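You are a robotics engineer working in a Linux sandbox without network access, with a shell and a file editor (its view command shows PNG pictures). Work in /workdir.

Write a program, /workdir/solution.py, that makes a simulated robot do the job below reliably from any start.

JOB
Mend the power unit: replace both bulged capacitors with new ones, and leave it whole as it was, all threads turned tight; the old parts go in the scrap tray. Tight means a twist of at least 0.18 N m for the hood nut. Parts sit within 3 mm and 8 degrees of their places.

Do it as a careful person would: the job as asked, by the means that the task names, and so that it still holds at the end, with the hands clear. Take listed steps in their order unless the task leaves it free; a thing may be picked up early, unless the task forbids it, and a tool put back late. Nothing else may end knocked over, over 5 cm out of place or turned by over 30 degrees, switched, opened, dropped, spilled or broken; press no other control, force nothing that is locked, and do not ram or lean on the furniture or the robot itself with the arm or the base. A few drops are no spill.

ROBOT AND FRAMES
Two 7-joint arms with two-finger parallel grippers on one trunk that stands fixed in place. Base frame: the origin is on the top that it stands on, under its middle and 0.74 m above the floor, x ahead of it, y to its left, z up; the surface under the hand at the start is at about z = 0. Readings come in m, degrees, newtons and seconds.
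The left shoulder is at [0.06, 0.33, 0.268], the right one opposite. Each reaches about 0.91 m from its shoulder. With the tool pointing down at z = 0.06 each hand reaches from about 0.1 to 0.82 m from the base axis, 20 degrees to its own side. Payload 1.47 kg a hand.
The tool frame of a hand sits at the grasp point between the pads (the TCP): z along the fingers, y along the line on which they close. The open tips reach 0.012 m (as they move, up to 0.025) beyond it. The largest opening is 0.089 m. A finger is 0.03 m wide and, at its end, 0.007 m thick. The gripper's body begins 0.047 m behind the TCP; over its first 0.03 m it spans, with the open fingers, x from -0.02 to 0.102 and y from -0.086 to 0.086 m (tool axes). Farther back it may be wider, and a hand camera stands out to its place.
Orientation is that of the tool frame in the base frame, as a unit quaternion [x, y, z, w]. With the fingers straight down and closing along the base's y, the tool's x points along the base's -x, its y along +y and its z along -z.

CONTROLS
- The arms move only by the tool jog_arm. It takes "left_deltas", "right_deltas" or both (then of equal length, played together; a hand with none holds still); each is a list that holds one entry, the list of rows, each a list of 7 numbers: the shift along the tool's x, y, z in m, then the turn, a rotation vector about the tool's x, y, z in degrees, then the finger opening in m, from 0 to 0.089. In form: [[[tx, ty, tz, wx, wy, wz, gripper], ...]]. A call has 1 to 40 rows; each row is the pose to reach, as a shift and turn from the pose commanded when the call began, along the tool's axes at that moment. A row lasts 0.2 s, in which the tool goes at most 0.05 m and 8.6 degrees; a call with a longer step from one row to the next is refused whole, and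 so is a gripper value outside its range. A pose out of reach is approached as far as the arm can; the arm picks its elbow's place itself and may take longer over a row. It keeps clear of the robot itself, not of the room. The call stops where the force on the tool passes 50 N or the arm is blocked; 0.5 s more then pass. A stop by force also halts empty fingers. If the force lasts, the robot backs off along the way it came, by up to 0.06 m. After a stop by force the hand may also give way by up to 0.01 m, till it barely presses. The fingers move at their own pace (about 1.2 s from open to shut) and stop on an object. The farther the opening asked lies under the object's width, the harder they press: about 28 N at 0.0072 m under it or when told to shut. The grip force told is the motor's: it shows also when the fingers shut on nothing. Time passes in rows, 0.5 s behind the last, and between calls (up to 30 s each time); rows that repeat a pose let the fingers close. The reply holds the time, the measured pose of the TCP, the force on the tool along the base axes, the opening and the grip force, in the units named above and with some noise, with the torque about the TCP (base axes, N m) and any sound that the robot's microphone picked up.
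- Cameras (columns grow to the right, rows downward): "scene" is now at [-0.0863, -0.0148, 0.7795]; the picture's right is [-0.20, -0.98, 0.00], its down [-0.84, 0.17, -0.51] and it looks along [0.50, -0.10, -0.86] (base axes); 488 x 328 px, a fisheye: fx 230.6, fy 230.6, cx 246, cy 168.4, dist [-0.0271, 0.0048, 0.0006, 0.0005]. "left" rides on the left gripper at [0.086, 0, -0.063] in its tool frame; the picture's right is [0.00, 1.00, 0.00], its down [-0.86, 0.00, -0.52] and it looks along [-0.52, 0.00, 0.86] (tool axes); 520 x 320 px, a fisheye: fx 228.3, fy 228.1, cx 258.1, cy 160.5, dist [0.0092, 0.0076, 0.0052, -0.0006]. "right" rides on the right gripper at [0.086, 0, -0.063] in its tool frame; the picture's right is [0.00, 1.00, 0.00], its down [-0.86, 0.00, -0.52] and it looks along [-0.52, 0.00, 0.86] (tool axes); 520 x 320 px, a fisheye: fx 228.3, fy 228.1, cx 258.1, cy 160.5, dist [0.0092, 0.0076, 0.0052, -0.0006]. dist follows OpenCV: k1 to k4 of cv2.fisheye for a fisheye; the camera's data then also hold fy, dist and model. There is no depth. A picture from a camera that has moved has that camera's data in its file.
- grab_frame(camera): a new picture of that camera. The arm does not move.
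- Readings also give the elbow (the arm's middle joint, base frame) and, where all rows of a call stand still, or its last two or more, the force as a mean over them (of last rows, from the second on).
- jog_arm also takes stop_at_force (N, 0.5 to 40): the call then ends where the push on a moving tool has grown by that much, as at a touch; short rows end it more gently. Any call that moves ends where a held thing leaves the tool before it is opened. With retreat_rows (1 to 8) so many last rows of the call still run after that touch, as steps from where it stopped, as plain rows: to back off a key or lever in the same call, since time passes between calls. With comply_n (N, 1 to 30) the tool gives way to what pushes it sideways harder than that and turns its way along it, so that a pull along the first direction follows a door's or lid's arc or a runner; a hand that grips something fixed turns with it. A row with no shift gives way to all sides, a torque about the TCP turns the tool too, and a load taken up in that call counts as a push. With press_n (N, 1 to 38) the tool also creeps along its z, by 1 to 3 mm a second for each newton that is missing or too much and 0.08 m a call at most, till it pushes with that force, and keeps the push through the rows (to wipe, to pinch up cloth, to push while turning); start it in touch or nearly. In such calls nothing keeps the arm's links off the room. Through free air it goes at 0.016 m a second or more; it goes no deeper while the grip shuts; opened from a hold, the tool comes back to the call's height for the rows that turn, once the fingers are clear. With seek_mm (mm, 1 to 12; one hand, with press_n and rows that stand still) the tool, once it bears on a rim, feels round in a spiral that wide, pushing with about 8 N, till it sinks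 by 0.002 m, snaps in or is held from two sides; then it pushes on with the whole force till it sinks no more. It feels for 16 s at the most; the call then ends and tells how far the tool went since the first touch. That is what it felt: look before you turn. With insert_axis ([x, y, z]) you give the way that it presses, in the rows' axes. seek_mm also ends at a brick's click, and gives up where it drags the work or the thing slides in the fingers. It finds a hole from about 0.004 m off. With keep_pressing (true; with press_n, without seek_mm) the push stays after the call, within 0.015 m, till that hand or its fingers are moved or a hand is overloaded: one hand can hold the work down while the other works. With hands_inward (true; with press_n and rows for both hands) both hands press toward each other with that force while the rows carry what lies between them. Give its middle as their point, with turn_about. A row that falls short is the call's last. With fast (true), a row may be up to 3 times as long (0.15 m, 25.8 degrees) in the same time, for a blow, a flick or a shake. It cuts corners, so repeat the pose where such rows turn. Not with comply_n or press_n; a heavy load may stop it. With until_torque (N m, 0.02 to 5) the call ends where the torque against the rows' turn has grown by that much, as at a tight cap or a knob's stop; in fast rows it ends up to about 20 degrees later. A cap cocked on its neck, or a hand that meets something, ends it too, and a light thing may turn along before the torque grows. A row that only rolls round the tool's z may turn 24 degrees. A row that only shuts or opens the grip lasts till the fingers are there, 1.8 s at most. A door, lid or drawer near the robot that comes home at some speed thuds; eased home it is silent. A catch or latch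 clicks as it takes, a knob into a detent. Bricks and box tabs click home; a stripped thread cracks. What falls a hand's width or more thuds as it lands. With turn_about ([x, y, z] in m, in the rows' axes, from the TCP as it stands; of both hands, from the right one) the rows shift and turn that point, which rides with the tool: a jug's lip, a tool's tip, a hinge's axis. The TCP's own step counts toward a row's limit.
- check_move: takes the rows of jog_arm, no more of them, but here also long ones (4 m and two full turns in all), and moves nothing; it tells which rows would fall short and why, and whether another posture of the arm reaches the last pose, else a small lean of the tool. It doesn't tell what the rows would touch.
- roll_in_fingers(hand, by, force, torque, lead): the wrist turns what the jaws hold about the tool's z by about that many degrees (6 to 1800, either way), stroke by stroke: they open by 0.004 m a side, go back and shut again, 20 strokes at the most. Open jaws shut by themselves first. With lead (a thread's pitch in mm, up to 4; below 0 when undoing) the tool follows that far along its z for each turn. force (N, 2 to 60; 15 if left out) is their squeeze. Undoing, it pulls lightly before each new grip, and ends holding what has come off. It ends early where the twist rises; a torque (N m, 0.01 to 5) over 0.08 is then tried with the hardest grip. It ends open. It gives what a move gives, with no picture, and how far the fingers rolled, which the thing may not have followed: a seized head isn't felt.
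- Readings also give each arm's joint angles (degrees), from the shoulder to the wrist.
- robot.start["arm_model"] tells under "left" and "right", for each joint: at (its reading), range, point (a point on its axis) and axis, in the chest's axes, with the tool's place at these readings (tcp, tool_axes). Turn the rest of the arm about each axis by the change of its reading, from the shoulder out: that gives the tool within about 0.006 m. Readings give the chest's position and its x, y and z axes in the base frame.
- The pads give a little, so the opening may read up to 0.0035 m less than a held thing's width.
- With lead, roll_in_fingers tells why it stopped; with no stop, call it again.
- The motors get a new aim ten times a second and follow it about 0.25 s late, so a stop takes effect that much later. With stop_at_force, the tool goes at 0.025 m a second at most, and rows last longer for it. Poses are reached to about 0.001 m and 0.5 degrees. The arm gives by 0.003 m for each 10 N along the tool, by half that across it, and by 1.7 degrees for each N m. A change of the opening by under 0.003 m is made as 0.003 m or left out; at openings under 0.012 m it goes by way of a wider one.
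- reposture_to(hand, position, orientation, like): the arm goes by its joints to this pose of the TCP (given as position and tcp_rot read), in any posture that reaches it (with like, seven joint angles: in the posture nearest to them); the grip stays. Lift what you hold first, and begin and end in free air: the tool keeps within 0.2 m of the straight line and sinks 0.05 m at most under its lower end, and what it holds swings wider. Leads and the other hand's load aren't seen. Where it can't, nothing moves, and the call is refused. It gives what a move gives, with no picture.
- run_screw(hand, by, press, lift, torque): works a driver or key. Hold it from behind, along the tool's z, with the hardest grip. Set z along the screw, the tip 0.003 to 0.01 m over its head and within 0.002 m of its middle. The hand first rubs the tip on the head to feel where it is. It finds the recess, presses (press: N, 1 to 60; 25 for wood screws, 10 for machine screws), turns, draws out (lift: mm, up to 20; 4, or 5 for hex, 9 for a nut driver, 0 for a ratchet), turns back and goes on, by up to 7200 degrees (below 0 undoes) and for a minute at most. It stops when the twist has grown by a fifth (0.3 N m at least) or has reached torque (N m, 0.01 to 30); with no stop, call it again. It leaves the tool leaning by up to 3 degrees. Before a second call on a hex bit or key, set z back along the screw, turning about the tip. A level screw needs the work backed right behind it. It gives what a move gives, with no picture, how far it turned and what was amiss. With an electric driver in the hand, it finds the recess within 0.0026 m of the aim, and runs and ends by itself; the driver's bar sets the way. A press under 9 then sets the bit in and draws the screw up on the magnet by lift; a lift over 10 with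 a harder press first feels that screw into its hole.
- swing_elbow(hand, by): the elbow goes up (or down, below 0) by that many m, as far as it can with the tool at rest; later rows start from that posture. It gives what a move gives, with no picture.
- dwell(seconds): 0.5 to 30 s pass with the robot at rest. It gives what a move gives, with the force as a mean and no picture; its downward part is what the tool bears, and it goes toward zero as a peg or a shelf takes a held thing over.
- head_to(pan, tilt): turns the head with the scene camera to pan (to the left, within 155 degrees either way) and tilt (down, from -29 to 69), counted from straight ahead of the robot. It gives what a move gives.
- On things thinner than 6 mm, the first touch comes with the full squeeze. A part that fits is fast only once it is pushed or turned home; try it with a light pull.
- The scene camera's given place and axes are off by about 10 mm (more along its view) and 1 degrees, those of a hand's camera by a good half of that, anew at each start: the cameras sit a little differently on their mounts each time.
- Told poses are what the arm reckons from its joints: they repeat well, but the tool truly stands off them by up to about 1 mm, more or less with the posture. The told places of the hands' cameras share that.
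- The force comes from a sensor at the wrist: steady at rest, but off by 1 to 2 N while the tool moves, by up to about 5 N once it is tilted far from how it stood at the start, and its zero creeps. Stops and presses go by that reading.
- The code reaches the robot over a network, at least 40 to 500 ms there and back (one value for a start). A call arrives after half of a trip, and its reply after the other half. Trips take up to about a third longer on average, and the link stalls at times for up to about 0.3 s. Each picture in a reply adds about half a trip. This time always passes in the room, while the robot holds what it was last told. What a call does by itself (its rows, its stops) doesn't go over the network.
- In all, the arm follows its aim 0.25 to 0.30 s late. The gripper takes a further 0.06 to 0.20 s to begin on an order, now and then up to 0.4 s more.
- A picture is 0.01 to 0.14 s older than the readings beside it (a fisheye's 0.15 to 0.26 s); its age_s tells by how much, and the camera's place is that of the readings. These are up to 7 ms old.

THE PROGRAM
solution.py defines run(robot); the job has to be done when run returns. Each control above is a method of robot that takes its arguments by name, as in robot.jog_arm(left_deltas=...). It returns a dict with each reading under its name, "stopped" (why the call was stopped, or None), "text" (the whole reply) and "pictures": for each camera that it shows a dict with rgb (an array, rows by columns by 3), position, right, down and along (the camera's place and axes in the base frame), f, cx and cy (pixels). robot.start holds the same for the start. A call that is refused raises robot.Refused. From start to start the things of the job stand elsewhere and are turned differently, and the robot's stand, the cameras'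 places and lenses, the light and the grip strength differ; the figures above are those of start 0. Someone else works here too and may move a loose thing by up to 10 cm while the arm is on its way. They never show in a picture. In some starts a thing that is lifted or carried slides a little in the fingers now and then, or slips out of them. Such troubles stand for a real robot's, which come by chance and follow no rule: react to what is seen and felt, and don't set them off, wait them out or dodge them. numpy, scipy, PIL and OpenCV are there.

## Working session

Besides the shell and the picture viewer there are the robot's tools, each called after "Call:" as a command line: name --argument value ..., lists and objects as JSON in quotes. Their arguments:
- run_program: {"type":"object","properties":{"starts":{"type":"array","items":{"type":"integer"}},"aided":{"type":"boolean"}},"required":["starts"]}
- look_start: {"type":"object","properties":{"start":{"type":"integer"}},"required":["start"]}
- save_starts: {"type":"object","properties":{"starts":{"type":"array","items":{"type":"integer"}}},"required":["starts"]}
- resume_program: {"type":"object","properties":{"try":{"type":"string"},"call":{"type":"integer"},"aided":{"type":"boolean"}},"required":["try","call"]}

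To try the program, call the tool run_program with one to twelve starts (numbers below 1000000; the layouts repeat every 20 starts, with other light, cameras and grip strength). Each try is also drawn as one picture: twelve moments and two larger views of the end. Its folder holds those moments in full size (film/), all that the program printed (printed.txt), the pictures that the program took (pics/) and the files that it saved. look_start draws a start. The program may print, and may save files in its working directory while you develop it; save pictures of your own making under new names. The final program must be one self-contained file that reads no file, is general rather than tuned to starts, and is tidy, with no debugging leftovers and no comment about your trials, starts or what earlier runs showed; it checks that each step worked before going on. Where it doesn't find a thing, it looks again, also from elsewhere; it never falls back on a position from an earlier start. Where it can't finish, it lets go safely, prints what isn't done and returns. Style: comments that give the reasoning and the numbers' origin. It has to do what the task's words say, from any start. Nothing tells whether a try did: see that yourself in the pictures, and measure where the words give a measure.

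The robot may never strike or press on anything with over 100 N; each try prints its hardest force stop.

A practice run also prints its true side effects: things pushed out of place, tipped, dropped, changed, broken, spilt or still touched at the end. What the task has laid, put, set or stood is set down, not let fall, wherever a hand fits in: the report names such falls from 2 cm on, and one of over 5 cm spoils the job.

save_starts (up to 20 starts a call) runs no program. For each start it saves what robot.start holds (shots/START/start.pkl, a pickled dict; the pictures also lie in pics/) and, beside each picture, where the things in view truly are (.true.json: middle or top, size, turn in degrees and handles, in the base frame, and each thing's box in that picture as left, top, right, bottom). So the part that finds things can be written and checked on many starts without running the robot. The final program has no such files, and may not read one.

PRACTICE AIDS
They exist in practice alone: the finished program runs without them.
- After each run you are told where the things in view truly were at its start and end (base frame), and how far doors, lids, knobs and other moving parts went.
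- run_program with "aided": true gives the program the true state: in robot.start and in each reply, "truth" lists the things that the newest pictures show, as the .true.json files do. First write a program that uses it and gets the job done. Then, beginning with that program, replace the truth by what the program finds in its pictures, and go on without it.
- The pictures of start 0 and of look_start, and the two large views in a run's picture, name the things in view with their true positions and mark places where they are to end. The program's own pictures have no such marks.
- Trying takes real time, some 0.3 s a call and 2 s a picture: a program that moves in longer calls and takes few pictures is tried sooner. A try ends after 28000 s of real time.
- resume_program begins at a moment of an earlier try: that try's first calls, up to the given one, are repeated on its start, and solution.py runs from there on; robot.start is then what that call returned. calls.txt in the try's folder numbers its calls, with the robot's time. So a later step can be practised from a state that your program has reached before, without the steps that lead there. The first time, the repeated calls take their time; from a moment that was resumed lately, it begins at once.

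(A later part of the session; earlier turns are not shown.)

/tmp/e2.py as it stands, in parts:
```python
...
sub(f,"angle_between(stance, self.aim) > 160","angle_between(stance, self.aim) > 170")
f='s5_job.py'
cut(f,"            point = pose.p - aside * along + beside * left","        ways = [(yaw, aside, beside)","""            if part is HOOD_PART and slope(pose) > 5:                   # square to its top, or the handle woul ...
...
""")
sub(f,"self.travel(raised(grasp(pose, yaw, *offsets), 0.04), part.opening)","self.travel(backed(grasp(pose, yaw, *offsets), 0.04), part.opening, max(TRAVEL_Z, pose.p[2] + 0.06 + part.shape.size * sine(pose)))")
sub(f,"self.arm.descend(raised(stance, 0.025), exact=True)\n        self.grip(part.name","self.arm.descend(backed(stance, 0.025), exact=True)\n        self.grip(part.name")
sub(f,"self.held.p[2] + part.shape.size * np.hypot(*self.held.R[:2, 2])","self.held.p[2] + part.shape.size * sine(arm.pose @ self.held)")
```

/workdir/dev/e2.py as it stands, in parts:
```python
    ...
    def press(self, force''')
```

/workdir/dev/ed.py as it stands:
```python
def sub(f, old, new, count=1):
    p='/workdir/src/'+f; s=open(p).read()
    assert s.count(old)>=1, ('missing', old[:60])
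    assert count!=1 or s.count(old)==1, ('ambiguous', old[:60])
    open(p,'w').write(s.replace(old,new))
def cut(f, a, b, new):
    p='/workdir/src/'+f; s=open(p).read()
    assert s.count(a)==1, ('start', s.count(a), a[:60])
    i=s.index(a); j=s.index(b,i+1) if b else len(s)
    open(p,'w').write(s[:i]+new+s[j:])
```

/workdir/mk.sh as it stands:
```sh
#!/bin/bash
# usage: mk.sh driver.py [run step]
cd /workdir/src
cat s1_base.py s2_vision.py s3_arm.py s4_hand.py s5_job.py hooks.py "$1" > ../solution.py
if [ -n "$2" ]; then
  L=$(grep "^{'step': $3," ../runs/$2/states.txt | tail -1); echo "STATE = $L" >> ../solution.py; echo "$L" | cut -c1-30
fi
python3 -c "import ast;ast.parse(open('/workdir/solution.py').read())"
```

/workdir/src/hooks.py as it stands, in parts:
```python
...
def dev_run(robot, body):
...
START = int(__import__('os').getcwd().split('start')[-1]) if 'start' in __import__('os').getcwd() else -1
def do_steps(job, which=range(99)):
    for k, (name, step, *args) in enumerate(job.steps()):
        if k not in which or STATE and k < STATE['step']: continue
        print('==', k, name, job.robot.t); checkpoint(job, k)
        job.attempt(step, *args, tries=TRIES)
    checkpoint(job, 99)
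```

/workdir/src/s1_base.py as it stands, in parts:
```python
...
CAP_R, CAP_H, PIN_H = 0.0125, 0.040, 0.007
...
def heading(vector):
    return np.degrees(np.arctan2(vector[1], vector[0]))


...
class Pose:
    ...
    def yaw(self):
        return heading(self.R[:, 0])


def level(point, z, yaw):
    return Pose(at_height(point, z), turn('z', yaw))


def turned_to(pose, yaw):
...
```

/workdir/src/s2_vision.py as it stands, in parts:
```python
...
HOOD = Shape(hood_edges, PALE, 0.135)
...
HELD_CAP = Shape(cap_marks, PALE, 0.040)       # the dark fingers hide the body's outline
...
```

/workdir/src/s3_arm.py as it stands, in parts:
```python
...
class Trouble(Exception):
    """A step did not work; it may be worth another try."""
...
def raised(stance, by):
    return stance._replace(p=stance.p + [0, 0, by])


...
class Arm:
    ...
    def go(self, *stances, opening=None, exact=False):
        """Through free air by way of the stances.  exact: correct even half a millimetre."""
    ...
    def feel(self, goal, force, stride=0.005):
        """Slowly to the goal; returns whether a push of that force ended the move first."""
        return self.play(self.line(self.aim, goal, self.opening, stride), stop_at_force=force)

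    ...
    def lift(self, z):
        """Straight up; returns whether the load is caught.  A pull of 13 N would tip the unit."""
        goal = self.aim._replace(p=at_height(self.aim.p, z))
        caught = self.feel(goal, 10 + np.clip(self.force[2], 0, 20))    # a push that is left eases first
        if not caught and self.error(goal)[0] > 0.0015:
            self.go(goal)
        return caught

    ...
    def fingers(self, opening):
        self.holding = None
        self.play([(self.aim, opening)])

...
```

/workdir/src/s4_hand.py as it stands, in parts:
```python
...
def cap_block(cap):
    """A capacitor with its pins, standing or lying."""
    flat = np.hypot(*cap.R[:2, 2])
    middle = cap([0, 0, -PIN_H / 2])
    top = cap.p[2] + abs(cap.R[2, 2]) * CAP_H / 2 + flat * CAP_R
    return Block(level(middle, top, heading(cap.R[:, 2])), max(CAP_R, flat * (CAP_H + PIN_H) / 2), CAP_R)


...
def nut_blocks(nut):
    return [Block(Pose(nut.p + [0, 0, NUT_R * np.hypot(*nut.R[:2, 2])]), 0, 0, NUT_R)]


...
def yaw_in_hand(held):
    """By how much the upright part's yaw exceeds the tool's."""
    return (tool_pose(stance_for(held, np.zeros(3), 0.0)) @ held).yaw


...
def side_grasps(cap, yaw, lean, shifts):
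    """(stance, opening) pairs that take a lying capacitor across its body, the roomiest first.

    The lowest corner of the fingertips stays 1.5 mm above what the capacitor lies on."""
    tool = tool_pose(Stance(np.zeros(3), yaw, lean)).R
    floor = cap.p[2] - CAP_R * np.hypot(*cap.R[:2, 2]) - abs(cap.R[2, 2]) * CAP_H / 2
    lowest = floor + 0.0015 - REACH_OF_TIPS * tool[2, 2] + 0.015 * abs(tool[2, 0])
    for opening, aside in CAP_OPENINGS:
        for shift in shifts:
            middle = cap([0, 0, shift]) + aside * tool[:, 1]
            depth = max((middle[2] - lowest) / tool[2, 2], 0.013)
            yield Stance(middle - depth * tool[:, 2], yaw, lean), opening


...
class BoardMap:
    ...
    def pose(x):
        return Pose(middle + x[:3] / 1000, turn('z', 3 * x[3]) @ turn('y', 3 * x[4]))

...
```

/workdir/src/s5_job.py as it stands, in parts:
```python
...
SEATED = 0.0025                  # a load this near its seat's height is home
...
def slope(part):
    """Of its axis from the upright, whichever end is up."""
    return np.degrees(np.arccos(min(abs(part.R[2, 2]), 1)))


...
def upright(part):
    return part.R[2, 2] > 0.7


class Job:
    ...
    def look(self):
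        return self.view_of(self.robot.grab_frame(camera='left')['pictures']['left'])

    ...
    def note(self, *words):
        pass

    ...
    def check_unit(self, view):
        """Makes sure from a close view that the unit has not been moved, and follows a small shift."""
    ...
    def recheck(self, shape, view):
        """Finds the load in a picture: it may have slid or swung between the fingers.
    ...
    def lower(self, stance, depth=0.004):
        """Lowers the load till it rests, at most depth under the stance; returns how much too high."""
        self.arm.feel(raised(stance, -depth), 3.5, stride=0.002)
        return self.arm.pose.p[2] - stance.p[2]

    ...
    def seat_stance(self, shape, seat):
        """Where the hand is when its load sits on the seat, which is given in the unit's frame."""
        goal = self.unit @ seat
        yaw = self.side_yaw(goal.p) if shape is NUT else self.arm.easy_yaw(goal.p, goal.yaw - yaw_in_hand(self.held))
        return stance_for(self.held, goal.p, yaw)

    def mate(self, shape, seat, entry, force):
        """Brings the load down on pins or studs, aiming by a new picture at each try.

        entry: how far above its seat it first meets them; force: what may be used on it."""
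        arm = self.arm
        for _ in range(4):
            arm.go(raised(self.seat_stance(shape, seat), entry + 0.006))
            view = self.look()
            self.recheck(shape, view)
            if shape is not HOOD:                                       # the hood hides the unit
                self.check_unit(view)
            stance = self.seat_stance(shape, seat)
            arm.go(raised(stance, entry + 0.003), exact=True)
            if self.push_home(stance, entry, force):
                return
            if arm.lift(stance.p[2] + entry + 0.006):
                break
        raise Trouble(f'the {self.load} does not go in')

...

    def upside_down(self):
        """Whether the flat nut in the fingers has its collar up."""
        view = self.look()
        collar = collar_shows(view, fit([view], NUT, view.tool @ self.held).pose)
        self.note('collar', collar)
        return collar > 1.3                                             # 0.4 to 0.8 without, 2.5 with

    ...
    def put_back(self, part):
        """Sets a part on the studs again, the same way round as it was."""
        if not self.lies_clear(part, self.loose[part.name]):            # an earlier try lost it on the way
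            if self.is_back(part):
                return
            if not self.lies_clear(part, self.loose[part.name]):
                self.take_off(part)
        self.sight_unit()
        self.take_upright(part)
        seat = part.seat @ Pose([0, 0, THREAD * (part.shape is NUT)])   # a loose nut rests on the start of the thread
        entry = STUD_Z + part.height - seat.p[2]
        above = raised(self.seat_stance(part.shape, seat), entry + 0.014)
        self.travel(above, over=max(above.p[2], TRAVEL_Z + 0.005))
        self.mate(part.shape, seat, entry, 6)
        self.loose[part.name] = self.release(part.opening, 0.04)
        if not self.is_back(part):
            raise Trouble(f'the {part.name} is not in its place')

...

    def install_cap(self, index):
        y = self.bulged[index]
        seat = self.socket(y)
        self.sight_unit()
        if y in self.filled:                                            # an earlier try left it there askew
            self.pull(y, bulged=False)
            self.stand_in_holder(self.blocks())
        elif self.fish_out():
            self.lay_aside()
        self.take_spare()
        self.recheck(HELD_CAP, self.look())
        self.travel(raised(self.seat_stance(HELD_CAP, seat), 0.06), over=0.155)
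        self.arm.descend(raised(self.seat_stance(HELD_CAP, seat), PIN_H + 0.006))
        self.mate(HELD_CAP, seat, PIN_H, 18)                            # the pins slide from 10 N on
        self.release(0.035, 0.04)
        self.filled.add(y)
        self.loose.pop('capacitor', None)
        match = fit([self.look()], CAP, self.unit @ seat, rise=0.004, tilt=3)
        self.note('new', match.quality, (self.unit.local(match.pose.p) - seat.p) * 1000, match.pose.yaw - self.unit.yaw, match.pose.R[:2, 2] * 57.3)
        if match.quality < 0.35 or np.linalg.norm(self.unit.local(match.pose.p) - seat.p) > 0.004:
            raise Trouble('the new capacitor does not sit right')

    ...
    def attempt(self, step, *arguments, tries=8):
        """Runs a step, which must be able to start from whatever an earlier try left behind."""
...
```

```bash
cd /workdir; sed -i 's/pose.p\[2\] + 0.06 + part.shape.size \* sine(pose))/pose.p[2] + part.shape.size * pose.slant + 0.05)/; s/sine(arm.pose @ self.held)/(arm.pose @ self.held).slant/' /tmp/e2.py; cat >> /tmp/e2.py <<'E'
sub('s1_base.py','''        return heading(self.R[:, 0])
''','''        return heading(self.R[:, 0])

    @property
    def slant(self):
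        """The sine of its z's angle from the upright."""
        return np.hypot(*self.R[:2, 2])
''')
f='s4_hand.py'
sub(f,"""    flat = np.hypot(*cap.R[:2, 2])
""","")
sub(f,"+ flat * CAP_R","+ cap.slant * CAP_R")
sub(f,"max(CAP_R, flat * (","max(CAP_R, cap.slant * (")
sub(f,"np.hypot(*nut.R[:2, 2])","nut.slant")
sub(f,"CAP_R * np.hypot(*cap.R[:2, 2])","CAP_R * cap.slant")
f='s5_job.py'
sub(f,"np.degrees(np.arccos(min(abs(part.R[2, 2]), 1)))","np.degrees(np.arcsin(min(part.slant, 1)))")
cut(f,"    def mate(self, shape, seat, entry, force):","    def upside_down",'''    def aim_load(self, shape, seat, entry):
        """Takes a new picture of the load just over its seat; returns the stance in which it would be home.

        entry: how far above the seat it first meets its sockets or studs."""
        self.arm.go(raised(self.seat_stance(shape, seat), entry + 0.006))
        view = self.look()
        self.recheck(shape, view)
        if shape is not HOOD:                                           # the hood hides the unit
            self.check_unit(view)
        return self.seat_stance(shape, seat)

    def mate(self, shape, seat, entry):
        """Brings the load down on the studs."""
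        arm = self.arm
        for _ in range(4):
            stance = self.aim_load(shape, seat, entry)
            arm.go(raised(stance, entry + 0.003), exact=True)
            if self.push_home(stance, entry):
                return
            if arm.lift(stance.p[2] + entry + 0.006):
                break
        raise Trouble(f'the {self.load} does not go on')

    def push_home(self, stance, entry):
        """Down till the load is stopped; then a yielding push lets chamfers guide it.

        If it does not sink even so, it bears on a rim, and feels round for the hole."""
        arm = self.arm
        touch = self.lower(stance)
        self.note('touch', (arm.pose.p - stance.p) * 1000, arm.force)
        home = SEATED + max(touch - entry, 0)                           # an early touch: it hangs lower than was thought
        for first in (True, False):
            left = arm.pose.p[2] - stance.p[2]
            if left > home and (first or left < touch - 0.005):
                arm.press(6, 2.0, comply_n=1)
                self.note('pushed', (arm.pose.p - stance.p) * 1000, arm.force)
            elif left > home:
                arm.press(6, 0.4, seek_mm=3)
                self.note('sought', (arm.pose.p - stance.p) * 1000, arm.force)
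        return arm.pose.p[2] - stance.p[2] < home

''')
sub(f,"self.mate(part.shape, seat, entry, 6)","self.mate(part.shape, seat, entry)")
sub(f,"        self.mate(HELD_CAP, seat, PIN_H, 18)                            # the pins slide from 10 N on\n","        self.plug_in(seat)\n")
sub(f,"    def install_cap(self, index):",'''    def plug_in(self, seat):
        """Pushes the held capacitor into its socket till it is heard to snap home; the pins slide from 10 N on.

        They find their holes from about a millimetre off.  If two well-aimed tries miss, the aim is
        moved round by that much.  Feeling round comes last, for it tips the capacitor in the fingers."""
        arm = self.arm
        for shift in [(0, 0), (0, 0), (0.001, 0), (0, -0.001), (-0.001, 0), (0, 0.001), None]:
            stance = self.aim_load(HELD_CAP, seat, PIN_H)
            stance = stance._replace(p=stance.p + [*(shift or (0, 0)), 0])
            arm.go(raised(stance, PIN_H + 0.003), exact=True)
            arm.heard = ''
            self.lower(stance)
            self.note('touch', (arm.pose.p - stance.p) * 1000, arm.force)
            if not shift:
                arm.press(18, 0.4, seek_mm=3)
                self.note('sought', (arm.pose.p - stance.p) * 1000, arm.force)
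            arm.press(18, 2.0, comply_n=1)
            self.note('pushed', (arm.pose.p - stance.p) * 1000, arm.force)
            if 'snap' in arm.heard:
                return
            if arm.lift(stance.p[2] + PIN_H + 0.006):
                break
        raise Trouble('the capacitor does not go in')

    def install_cap(self, index):''')
E
python3 /tmp/e2.py; cat > src/d_plug.py <<'E'
CAP_T, TRIES = 1300, 4
def body(job):
    do_steps(job, range(7))
    arm, rng = job.arm, np.random.default_rng(START)
    k = START % 2
    job.attempt(job.remove_cap, k, tries=3)
    def experiment(seat):
        tips = [0, 0, -CAP_H / 2 - PIN_H]
        off = lambda: np.round(((arm.pose @ job.held)(tips) - (job.unit @ seat)(tips)) * 1000, 2)
        for trial in range(22):
            stance = job.aim_load(HELD_CAP, seat, PIN_H)
            r, a = 0.002 * np.sqrt(rng.random()), rng.uniform(0, 2 * np.pi)
            shift = np.array([r * np.cos(a), r * np.sin(a), 0]) * (trial > 0)
            stance = stance._replace(p=stance.p + shift)
            arm.go(raised(stance, PIN_H + 0.003), exact=True)
            o0 = off(); arm.heard = ''
            job.lower(stance); o1 = off()
            if trial == 0: print('* TEXT', repr(arm.last))
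            arm.press(18, 2.0, comply_n=1); o2 = off()
            ok = 'snap' in arm.heard
            print('* PLUG', int(ok), *np.round(shift[:2] * 1000, 2), *o0, *o1, *o2, *np.round(job.held.p * 1000, 2), round(yaw_in_hand(job.held), 1))
            if ok: arm.feel(raised(arm.aim, 0.016), 25, stride=0.003)
            else: arm.lift(stance.p[2] + PIN_H + 0.006)
            if job.robot.t > 1000: break
        Job.plug_in(job, seat)
    job.plug_in = experiment
    read = arm.read
    def spy(reply): arm.last = reply['text']; read(reply)
    arm.read = spy
    print('== 9 fit', job.robot.t)
    job.attempt(job.install_cap, k, tries=2)
def run(robot): dev_run(robot, body)
E
./mk.sh d_plug.py; sed -n '/def pick/,/def lower/p' src/s5_job.py
```

```text
    def pick(self, part, pose, view):
        """Takes hold of a located part from above, where the fingers have room and have not failed before."""
        def grasp(pose, yaw, aside, beside):
            ahead, left, _ = turn('z', yaw).T
            along = ahead if part.shape is NUT else pose.R[:, 1] * np.sign(pose.R[:, 1] @ ahead)
            if part is HOOD_PART and slope(pose) > 5:                   # square to its top, or the handle would be missed
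                square = turn('z', 90 * round(wrap(yaw - pose.yaw) / 90))
                return stance_of(Pose(beside * left) @ pose @ Pose([0, 0, part.above], square @ DOWN), yaw)
            return Stance(pose.p - aside * along + beside * left + [0, 0, part.above], yaw)

        ways = [(yaw, aside, beside) for beside in (0, 0.0045, -0.0045) for aside in part.asides for yaw in self.grip_yaws(part, pose)]
        if not self.seated(part, pose):
            tips = pose.p[2] + part.above - REACH_OF_TIPS
            blocks = [block for block in self.blocks(part.name) + [mat_block(self.site)] if block.top.p[2] > tips]
            ways.sort(key=lambda way: -room_for(grasp(pose, *way), part.opening, blocks, 0.005))
            ways = [next((way for way in ways if self.untried(pose, (round(way[0] / 20), *way[1:]))), ways[0])]
        yaw, *offsets = ways[0]
        self.travel(backed(grasp(pose, yaw, *offsets), 0.04), part.opening, max(TRAVEL_Z, pose.p[2] + part.shape.size * pose.slant + 0.05))
        close = self.look()
        match = preferring(fit([view, close], part.shape, pose), triangulate([view, close], part.shape, pose))
        self.note('pick', part.name, match.quality, match.pose.p * 1000, match.pose.yaw, match.pose.R[:, 2], yaw, offsets)
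        # Someone may have moved it since the last picture.
        if fit([close], part.shape, match.pose).quality < 0.4 or match.quality < 0.5:
            raise Trouble(f'the {part.name} is no longer where it was seen')
        stance = grasp(match.pose, yaw if part.shape is NUT else yaw + wrap(match.pose.yaw - pose.yaw), *offsets)
        self.arm.descend(backed(stance, 0.025), exact=True)
        self.grip(part.name, match.pose, stance, part.width)
        self.note('gripped', self.held.p * 1000)

    def lower(self, stance, depth=0.004):
```

Call:
run_program --starts '[169,126,180,181,185,187,190,192]' --aided true

```text
start 169: the program ran to its end; ended at 555 s after 244 calls; force stops 0; side effects: none; picture: runs/029_start169/film.png
truly, at the start (base frame, m): vented hood middle [0.349, 0.1, 0.062], turned -90.0 degrees; capacitor middle [0.179, -0.098, 0.02], turned -95.0 degrees; capacitor middle [0.269, -0.16, 0.041], turned -90.0 degrees; hood nut middle [0.349, 0.198, 0.083], turned -90.0 degrees; hood nut middle [0.349, 0.002, 0.083], turned -90.0 degrees; scrap top [0.374, -0.172, 0.012], turned -23.0 degrees; scrap tray middle [0.374, -0.172, 0.02], turned -23.0 degrees; power unit middle [0.349, 0.1, 0.05], turned -90.0 degrees; power unit leaflet middle [0.585, 0.1, 0.141], turned -90.0 degrees; power job board middle [0.424, 0.1, 0.012], turned -90.0 degrees
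truly, at the end (base frame, m): clamp bar middle [0.345, 0.436, 0.012], turned 0.0 degrees; vented hood middle [0.344, 0.304, 0.043], turned 0.0 degrees; capacitor middle [0.269, -0.089, 0.041], turned 140.0 degrees; capacitor middle [0.341, 0.127, 0.043], turned -87.0 degrees; capacitor middle [0.269, -0.161, 0.041], turned -89.0 degrees; capacitor middle [0.345, 0.039, 0.043], turned -87.0 degrees; hood nut middle [0.294, 0.396, 0.015], turned -31.0 degrees; bulged capacitor middle [0.343, 0.083, 0.043], turned -87.0 degrees; scrap tray middle [0.374, -0.172, 0.02], turned -23.0 degrees; power unit middle [0.342, 0.105, 0.05], turned -87.0 degrees; power job board middle [0.424, 0.1, 0.012], turned -90.0 degrees; screen cloth middle [0.243, -0.686, 0.02], its own corners [[0.127, -0.641, 0.001], [0.174, -0.76, 0.001], [0.308, -0.703, 0.001], [0.255, -0.585, 0.001]], 20% lying open; pocket torch middle [0.035, -0.585, 0.048], turned -86.0 degrees; power unit leaflet middle [0.585, 0.1, 0.141], turned -90.0 degrees; caddy leaflet middle [0.479, -0.55, 0.133], turned -90.0 degrees; valve carton middle [-0.035, -0.585, 0.038], turned -86.0 degrees
END FellShort the hand fell short of its goal 554.5 ['install cap: the hand fell short of its goal', 'install cap: the hand fell short of its goal']

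start 126: the program ran to its end; ended at 733 s after 312 calls; force stops 0; side effects: none; picture: runs/029_start126/film.png
truly, at the start (base frame, m): vented hood middle [0.349, 0.2, 0.062], turned -90.0 degrees; capacitor middle [0.21, -0.038, 0.02], turned 162.0 degrees; capacitor middle [0.319, -0.052, 0.02], turned 22.0 degrees; hood nut middle [0.349, 0.298, 0.083], turned -90.0 degrees; hood nut middle [0.349, 0.102, 0.083], turned -90.0 degrees; scrap top [0.384, -0.035, 0.012], turned -90.0 degrees; scrap tray middle [0.384, -0.035, 0.02], turned -90.0 degrees; power unit leaflet middle [0.585, 0.2, 0.141], turned -90.0 degrees; power unit middle [0.349, 0.2, 0.05], turned -90.0 degrees; power job board middle [0.424, 0.2, 0.012], turned -90.0 degrees
truly, at the end (base frame, m): clamp bar middle [0.345, 0.536, 0.012], turned 0.0 degrees; vented hood middle [0.344, 0.405, 0.043], turned 0.0 degrees; capacitor middle [0.225, -0.096, 0.02], turned 166.0 degrees; capacitor middle [0.345, 0.223, 0.043], turned -92.0 degrees; capacitor middle [0.268, -0.061, 0.041], turned 140.0 degrees; capacitor middle [0.342, 0.135, 0.043], turned -92.0 degrees; bulged capacitor middle [0.346, 0.267, 0.043], turned -92.0 degrees; bulged capacitor middle [0.385, -0.014, 0.024], turned -94.0 degrees; scrap tray middle [0.384, -0.035, 0.02], turned -90.0 degrees; power unit middle [0.344, 0.201, 0.05], turned -92.0 degrees; power job board middle [0.424, 0.2, 0.012], turned -90.0 degrees; screen cloth middle [0.243, -0.586, 0.02], its own corners [[0.127, -0.541, 0.001], [0.174, -0.66, 0.001], [0.308, -0.603, 0.001], [0.254, -0.485, 0.001]], 20% lying open; pocket torch middle [0.035, -0.485, 0.048], turned -86.0 degrees; power unit leaflet middle [0.585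, 0.2, 0.141], turned -90.0 degrees; valve carton middle [-0.035, -0.485, 0.038], turned -86.0 degrees; caddy leaflet middle [0.479, -0.45, 0.133], turned -90.0 degrees
END Moved the unit has moved 732.7 ['install cap: the unit has moved', 'install cap: the unit has moved']

start 180: the program ran to its end; ended at 572 s after 252 calls; force stops 0; side effects: none; picture: runs/029_start180/film.png
truly, at the start (base frame, m): vented hood middle [0.399, 0.1, 0.062], turned -90.0 degrees; capacitor middle [0.278, -0.143, 0.02], turned 4.0 degrees; capacitor middle [0.319, -0.16, 0.041], turned -90.0 degrees; hood nut middle [0.399, 0.198, 0.083], turned -90.0 degrees; hood nut middle [0.399, 0.002, 0.083], turned -90.0 degrees; scrap top [0.405, -0.168, 0.012], turned 96.0 degrees; power unit middle [0.399, 0.1, 0.05], turned -90.0 degrees; power job board middle [0.474, 0.1, 0.012], turned -90.0 degrees; power unit leaflet middle [0.635, 0.1, 0.141], turned -90.0 degrees; scrap tray middle [0.405, -0.168, 0.02], turned 96.0 degrees
truly, at the end (base frame, m): clamp bar middle [0.396, 0.436, 0.012], turned 0.0 degrees; vented hood middle [0.395, 0.305, 0.043], turned 0.0 degrees; capacitor middle [0.278, -0.143, 0.02], turned 4.0 degrees; capacitor middle [0.394, 0.125, 0.043], turned -92.0 degrees; capacitor middle [0.32, -0.16, 0.041], turned 50.0 degrees; capacitor middle [0.391, 0.037, 0.043], turned -92.0 degrees; bulged capacitor middle [0.396, 0.169, 0.043], turned -92.0 degrees; scrap tray middle [0.405, -0.168, 0.02], turned 96.0 degrees; power unit middle [0.394, 0.103, 0.05], turned -92.0 degrees; power job board middle [0.474, 0.1, 0.012], turned -90.0 degrees; pocket torch middle [0.085, -0.585, 0.048], turned -86.0 degrees; screen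 cloth middle [0.293, -0.686, 0.02], its own corners [[0.177, -0.641, 0.001], [0.224, -0.76, 0.001], [0.358, -0.703, 0.001], [0.304, -0.585, 0.001]], 20% lying open; valve carton middle [0.015, -0.585, 0.038], turned -86.0 degrees; power unit leaflet middle [0.635, 0.1, 0.141], turned -90.0 degrees; caddy leaflet middle [0.529, -0.55, 0.133], turned -90.0 degrees
END Moved the unit has moved 571.6 ['take off: the part slipped out of the fingers', 'install cap: the unit has moved', 'letting go: the part slipped out of the fingers', 'install cap: the unit has moved']

start 181: the program ran to its end; ended at 455 s after 212 calls; force stops 0; side effects: none; picture: runs/029_start181/film.png
truly, at the start (base frame, m): vented hood middle [0.399, 0.05, 0.062], turned -90.0 degrees; capacitor middle [0.269, -0.13, 0.02], turned -45.0 degrees; capacitor middle [0.319, -0.21, 0.041], turned -90.0 degrees; hood nut middle [0.399, 0.148, 0.083], turned -90.0 degrees; hood nut middle [0.399, -0.048, 0.083], turned -90.0 degrees; scrap top [0.397, -0.24, 0.012], turned -95.0 degrees; power unit middle [0.399, 0.05, 0.05], turned -90.0 degrees; power unit leaflet middle [0.635, 0.05, 0.141], turned -90.0 degrees; power job board middle [0.474, 0.05, 0.012], turned -90.0 degrees; scrap tray middle [0.397, -0.24, 0.02], turned -95.0 degrees
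truly, at the end (base frame, m): clamp bar middle [0.395, 0.386, 0.012], turned 0.0 degrees; vented hood middle [0.395, 0.255, 0.043], turned -1.0 degrees; capacitor middle [0.269, -0.13, 0.02], turned -45.0 degrees; capacitor middle [0.393, 0.075, 0.043], turned -87.0 degrees; capacitor middle [0.319, -0.212, 0.041], turned -90.0 degrees; capacitor middle [0.397, -0.013, 0.043], turned -87.0 degrees; bulged capacitor middle [0.402, -0.209, 0.024], turned 78.0 degrees; bulged capacitor middle [0.395, 0.031, 0.043], turned -87.0 degrees; scrap top [0.397, -0.24, 0.012], turned -95.0 degrees; scrap tray middle [0.397, -0.24, 0.02], turned -95.0 degrees; power unit middle [0.394, 0.053, 0.05], turned -87.0 degrees; power job board middle [0.474, 0.05, 0.012], turned -90.0 degrees; pocket torch middle [0.085, -0.635, 0.048], turned -86.0 degrees; valve carton middle [0.015, -0.635, 0.038], turned -86.0 degrees; screen cloth middle [0.293, -0.736, 0.02], its own corners [[0.177, -0.691, 0.001], [0.224, -0.81, 0.001], [0.358, -0.753, 0.001], [0.304, -0.635, 0.001]], 20% lying open; power unit leaflet middle [0.635, 0.05, 0.141], turned -90.0 degrees
END Moved the unit has moved 454.6 ['install cap: the unit has moved', 'install cap: the unit has moved']

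start 185: the program ran to its end; ended at 595 s after 269 calls; force stops 0; side effects: none; picture: runs/029_start185/film.png
truly, at the start (base frame, m): vented hood middle [0.349, 0.15, 0.062], turned -90.0 degrees; capacitor middle [0.216, -0.093, 0.02], turned 45.0 degrees; capacitor middle [0.269, -0.11, 0.041], turned -90.0 degrees; hood nut middle [0.349, 0.248, 0.083], turned -90.0 degrees; hood nut middle [0.349, 0.052, 0.083], turned -90.0 degrees; scrap top [0.361, -0.146, 0.012], turned -178.0 degrees; scrap tray middle [0.361, -0.146, 0.02], turned -178.0 degrees; power unit middle [0.349, 0.15, 0.05], turned -90.0 degrees; power unit leaflet middle [0.585, 0.15, 0.141], turned -90.0 degrees; power job board middle [0.424, 0.15, 0.012], turned -90.0 degrees
truly, at the end (base frame, m): clamp bar middle [0.344, 0.486, 0.012], turned 0.0 degrees; vented hood middle [0.344, 0.355, 0.043], turned 0.0 degrees; capacitor middle [0.268, -0.04, 0.041], turned -89.0 degrees; capacitor middle [0.339, 0.176, 0.043], turned -86.0 degrees; capacitor middle [0.268, -0.111, 0.041], turned -79.0 degrees; capacitor middle [0.345, 0.088, 0.043], turned -86.0 degrees; bulged capacitor middle [0.38, -0.13, 0.024], turned -167.0 degrees; bulged capacitor middle [0.342, 0.132, 0.043], turned -86.0 degrees; scrap top [0.361, -0.146, 0.012], turned -178.0 degrees; scrap tray middle [0.361, -0.146, 0.02], turned -178.0 degrees; power unit middle [0.341, 0.154, 0.05], turned -86.0 degrees; power job board middle [0.424, 0.15, 0.012], turned -90.0 degrees; screen cloth middle [0.243, -0.636, 0.02], its own corners [[0.127, -0.591, 0.001], [0.174, -0.71, 0.001], [0.308, -0.653, 0.001], [0.255, -0.535, 0.001]], 20% lying open; power unit leaflet middle [0.585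, 0.15, 0.141], turned -90.0 degrees; pocket torch middle [0.035, -0.535, 0.048], turned -86.0 degrees; caddy leaflet middle [0.479, -0.5, 0.133], turned -90.0 degrees
END FellShort the hand fell short of its goal 595.0 ['install cap: the unit has moved', 'install cap: the hand fell short of its goal']

start 187: the program ran to its end; ended at 592 s after 224 calls; force stops 0; side effects: none; picture: runs/029_start187/film.png
truly, at the start (base frame, m): vented hood middle [0.399, 0.1, 0.062], turned -90.0 degrees; capacitor middle [0.271, -0.136, 0.02], turned -20.0 degrees; capacitor middle [0.321, -0.182, 0.041], turned -106.0 degrees; hood nut middle [0.399, 0.198, 0.083], turned -90.0 degrees; hood nut middle [0.399, 0.002, 0.083], turned -90.0 degrees; scrap top [0.422, -0.155, 0.012], turned 174.0 degrees; power unit middle [0.399, 0.1, 0.05], turned -90.0 degrees; power unit leaflet middle [0.635, 0.1, 0.141], turned -90.0 degrees; power job board middle [0.474, 0.1, 0.012], turned -90.0 degrees; scrap tray middle [0.422, -0.155, 0.02], turned 174.0 degrees; caddy leaflet middle [0.529, -0.55, 0.133], turned -90.0 degrees
truly, at the end (base frame, m): clamp bar middle [0.396, 0.438, 0.012], turned 0.0 degrees; vented hood middle [0.395, 0.306, 0.043], turned 0.0 degrees; capacitor middle [0.331, -0.169, 0.036], turned 38.0 degrees; capacitor middle [0.389, 0.126, 0.043], turned -86.0 degrees; capacitor middle [0.332, -0.216, 0.02], turned -168.0 degrees; capacitor middle [0.395, 0.039, 0.043], turned -86.0 degrees; bulged capacitor middle [0.392, 0.082, 0.043], turned -86.0 degrees; scrap top [0.422, -0.155, 0.012], turned 174.0 degrees; scrap tray middle [0.422, -0.155, 0.02], turned 174.0 degrees; power unit middle [0.39, 0.104, 0.05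], turned -86.0 degrees; power job board middle [0.474, 0.1, 0.012], turned -90.0 degrees; pocket torch middle [0.085, -0.585, 0.048], turned -86.0 degrees; screen cloth middle [0.293, -0.686, 0.02], its own corners [[0.177, -0.641, 0.001], [0.224, -0.76, 0.001], [0.358, -0.703, 0.001], [0.304, -0.585, 0.001]], 20% lying open; valve carton middle [0.015, -0.585, 0.038], turned -86.0 degrees; power unit leaflet middle [0.635, 0.1, 0.141], turned -90.0 degrees; caddy leaflet middle [0.529, -0.55, 0.133], turned -90.0 degrees
END FellShort the hand fell short of its goal 591.7 ['install cap: the hand fell short of its goal', 'install cap: the hand fell short of its goal']

start 190: the program ran to its end; ended at 550 s after 227 calls; force stops 0; side effects: none; picture: runs/029_start190/film.png
truly, at the start (base frame, m): vented hood middle [0.399, 0.1, 0.062], turned -90.0 degrees; capacitor middle [0.266, -0.068, 0.02], turned -110.0 degrees; capacitor middle [0.319, -0.16, 0.041], turned -90.0 degrees; hood nut middle [0.399, 0.198, 0.083], turned -90.0 degrees; hood nut middle [0.399, 0.002, 0.083], turned -90.0 degrees; scrap top [0.434, -0.135, 0.012], turned -90.0 degrees; scrap tray middle [0.434, -0.135, 0.02], turned -90.0 degrees; power unit middle [0.399, 0.1, 0.05], turned -90.0 degrees; power unit leaflet middle [0.635, 0.1, 0.141], turned -90.0 degrees; power job board middle [0.474, 0.1, 0.012], turned -90.0 degrees
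truly, at the end (base frame, m): clamp bar middle [0.395, 0.436, 0.012], turned 0.0 degrees; vented hood middle [0.394, 0.305, 0.043], turned 0.0 degrees; capacitor middle [0.319, -0.09, 0.041], turned 139.0 degrees; capacitor middle [0.396, 0.124, 0.043], turned -91.0 degrees; capacitor middle [0.319, -0.16, 0.041], turned -90.0 degrees; capacitor middle [0.394, 0.036, 0.043], turned -91.0 degrees; hood nut middle [0.344, 0.396, 0.015], turned 60.0 degrees; hood nut middle [0.444, 0.396, 0.015], turned 91.0 degrees; bulged capacitor middle [0.397, 0.168, 0.043], turned -91.0 degrees; bulged capacitor middle [0.431, -0.103, 0.024], turned 87.0 degrees; scrap top [0.434, -0.135, 0.012], turned -90.0 degrees; pocket torch middle [0.085, -0.585, 0.048], turned -86.0 degrees; screen cloth middle [0.293, -0.686, 0.02], its own corners [[0.177, -0.641, 0.001], [0.224, -0.76, 0.001], [0.358, -0.703, 0.001], [0.304, -0.585, 0.001]], 20% lying open; valve carton middle [0.015, -0.585, 0.038], turned -86.0 degrees; caddy leaflet middle [0.529, -0.55, 0.133], turned -90.0 degrees
END Trouble the holder is not to be found 549.7 ['install cap: the unit has moved', 'install cap: the holder is not to be found']

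start 192: the program ran to its end; ended at 500 s after 205 calls; force stops 0; side effects: none; picture: runs/029_start192/film.png
truly, at the start (base frame, m): vented hood middle [0.349, 0.15, 0.062], turned -90.0 degrees; capacitor middle [0.211, 0.068, 0.02], turned -158.0 degrees; capacitor middle [0.269, -0.11, 0.041], turned -90.0 degrees; hood nut middle [0.349, 0.248, 0.083], turned -90.0 degrees; hood nut middle [0.349, 0.052, 0.083], turned -90.0 degrees; scrap top [0.384, -0.085, 0.012], turned -90.0 degrees; scrap tray middle [0.384, -0.085, 0.02], turned -90.0 degrees; power unit leaflet middle [0.585, 0.15, 0.141], turned -90.0 degrees; power job board middle [0.424, 0.15, 0.012], turned -90.0 degrees; power unit middle [0.349, 0.15, 0.05], turned -90.0 degrees
truly, at the end (base frame, m): clamp bar middle [0.344, 0.486, 0.012], turned 0.0 degrees; vented hood middle [0.344, 0.355, 0.043], turned 0.0 degrees; capacitor middle [0.211, 0.068, 0.02], turned -158.0 degrees; capacitor middle [0.344, 0.175, 0.043], turned -92.0 degrees; capacitor middle [0.27, -0.111, 0.041], turned -90.0 degrees; capacitor middle [0.341, 0.087, 0.043], turned -92.0 degrees; bulged capacitor middle [0.346, 0.219, 0.043], turned -92.0 degrees; scrap tray middle [0.384, -0.085, 0.02], turned -90.0 degrees; power unit middle [0.343, 0.153, 0.05], turned -92.0 degrees; power job board middle [0.424, 0.15, 0.012], turned -90.0 degrees; screen cloth middle [0.243, -0.636, 0.02], its own corners [[0.127, -0.591, 0.001], [0.174, -0.71, 0.001], [0.308, -0.653, 0.001], [0.254, -0.535, 0.001]], 20% lying open; pocket torch middle [0.035, -0.535, 0.048], turned -86.0 degrees; caddy leaflet middle [0.479, -0.5, 0.133], turned -90.0 degrees; valve carton middle [-0.035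, -0.535, 0.038], turned -86.0 degrees; power unit leaflet middle [0.585, 0.15, 0.141], turned -90.0 degrees
END Moved the unit has moved 500.0 ['install cap: the unit has moved', 'install cap: the unit has moved']
```

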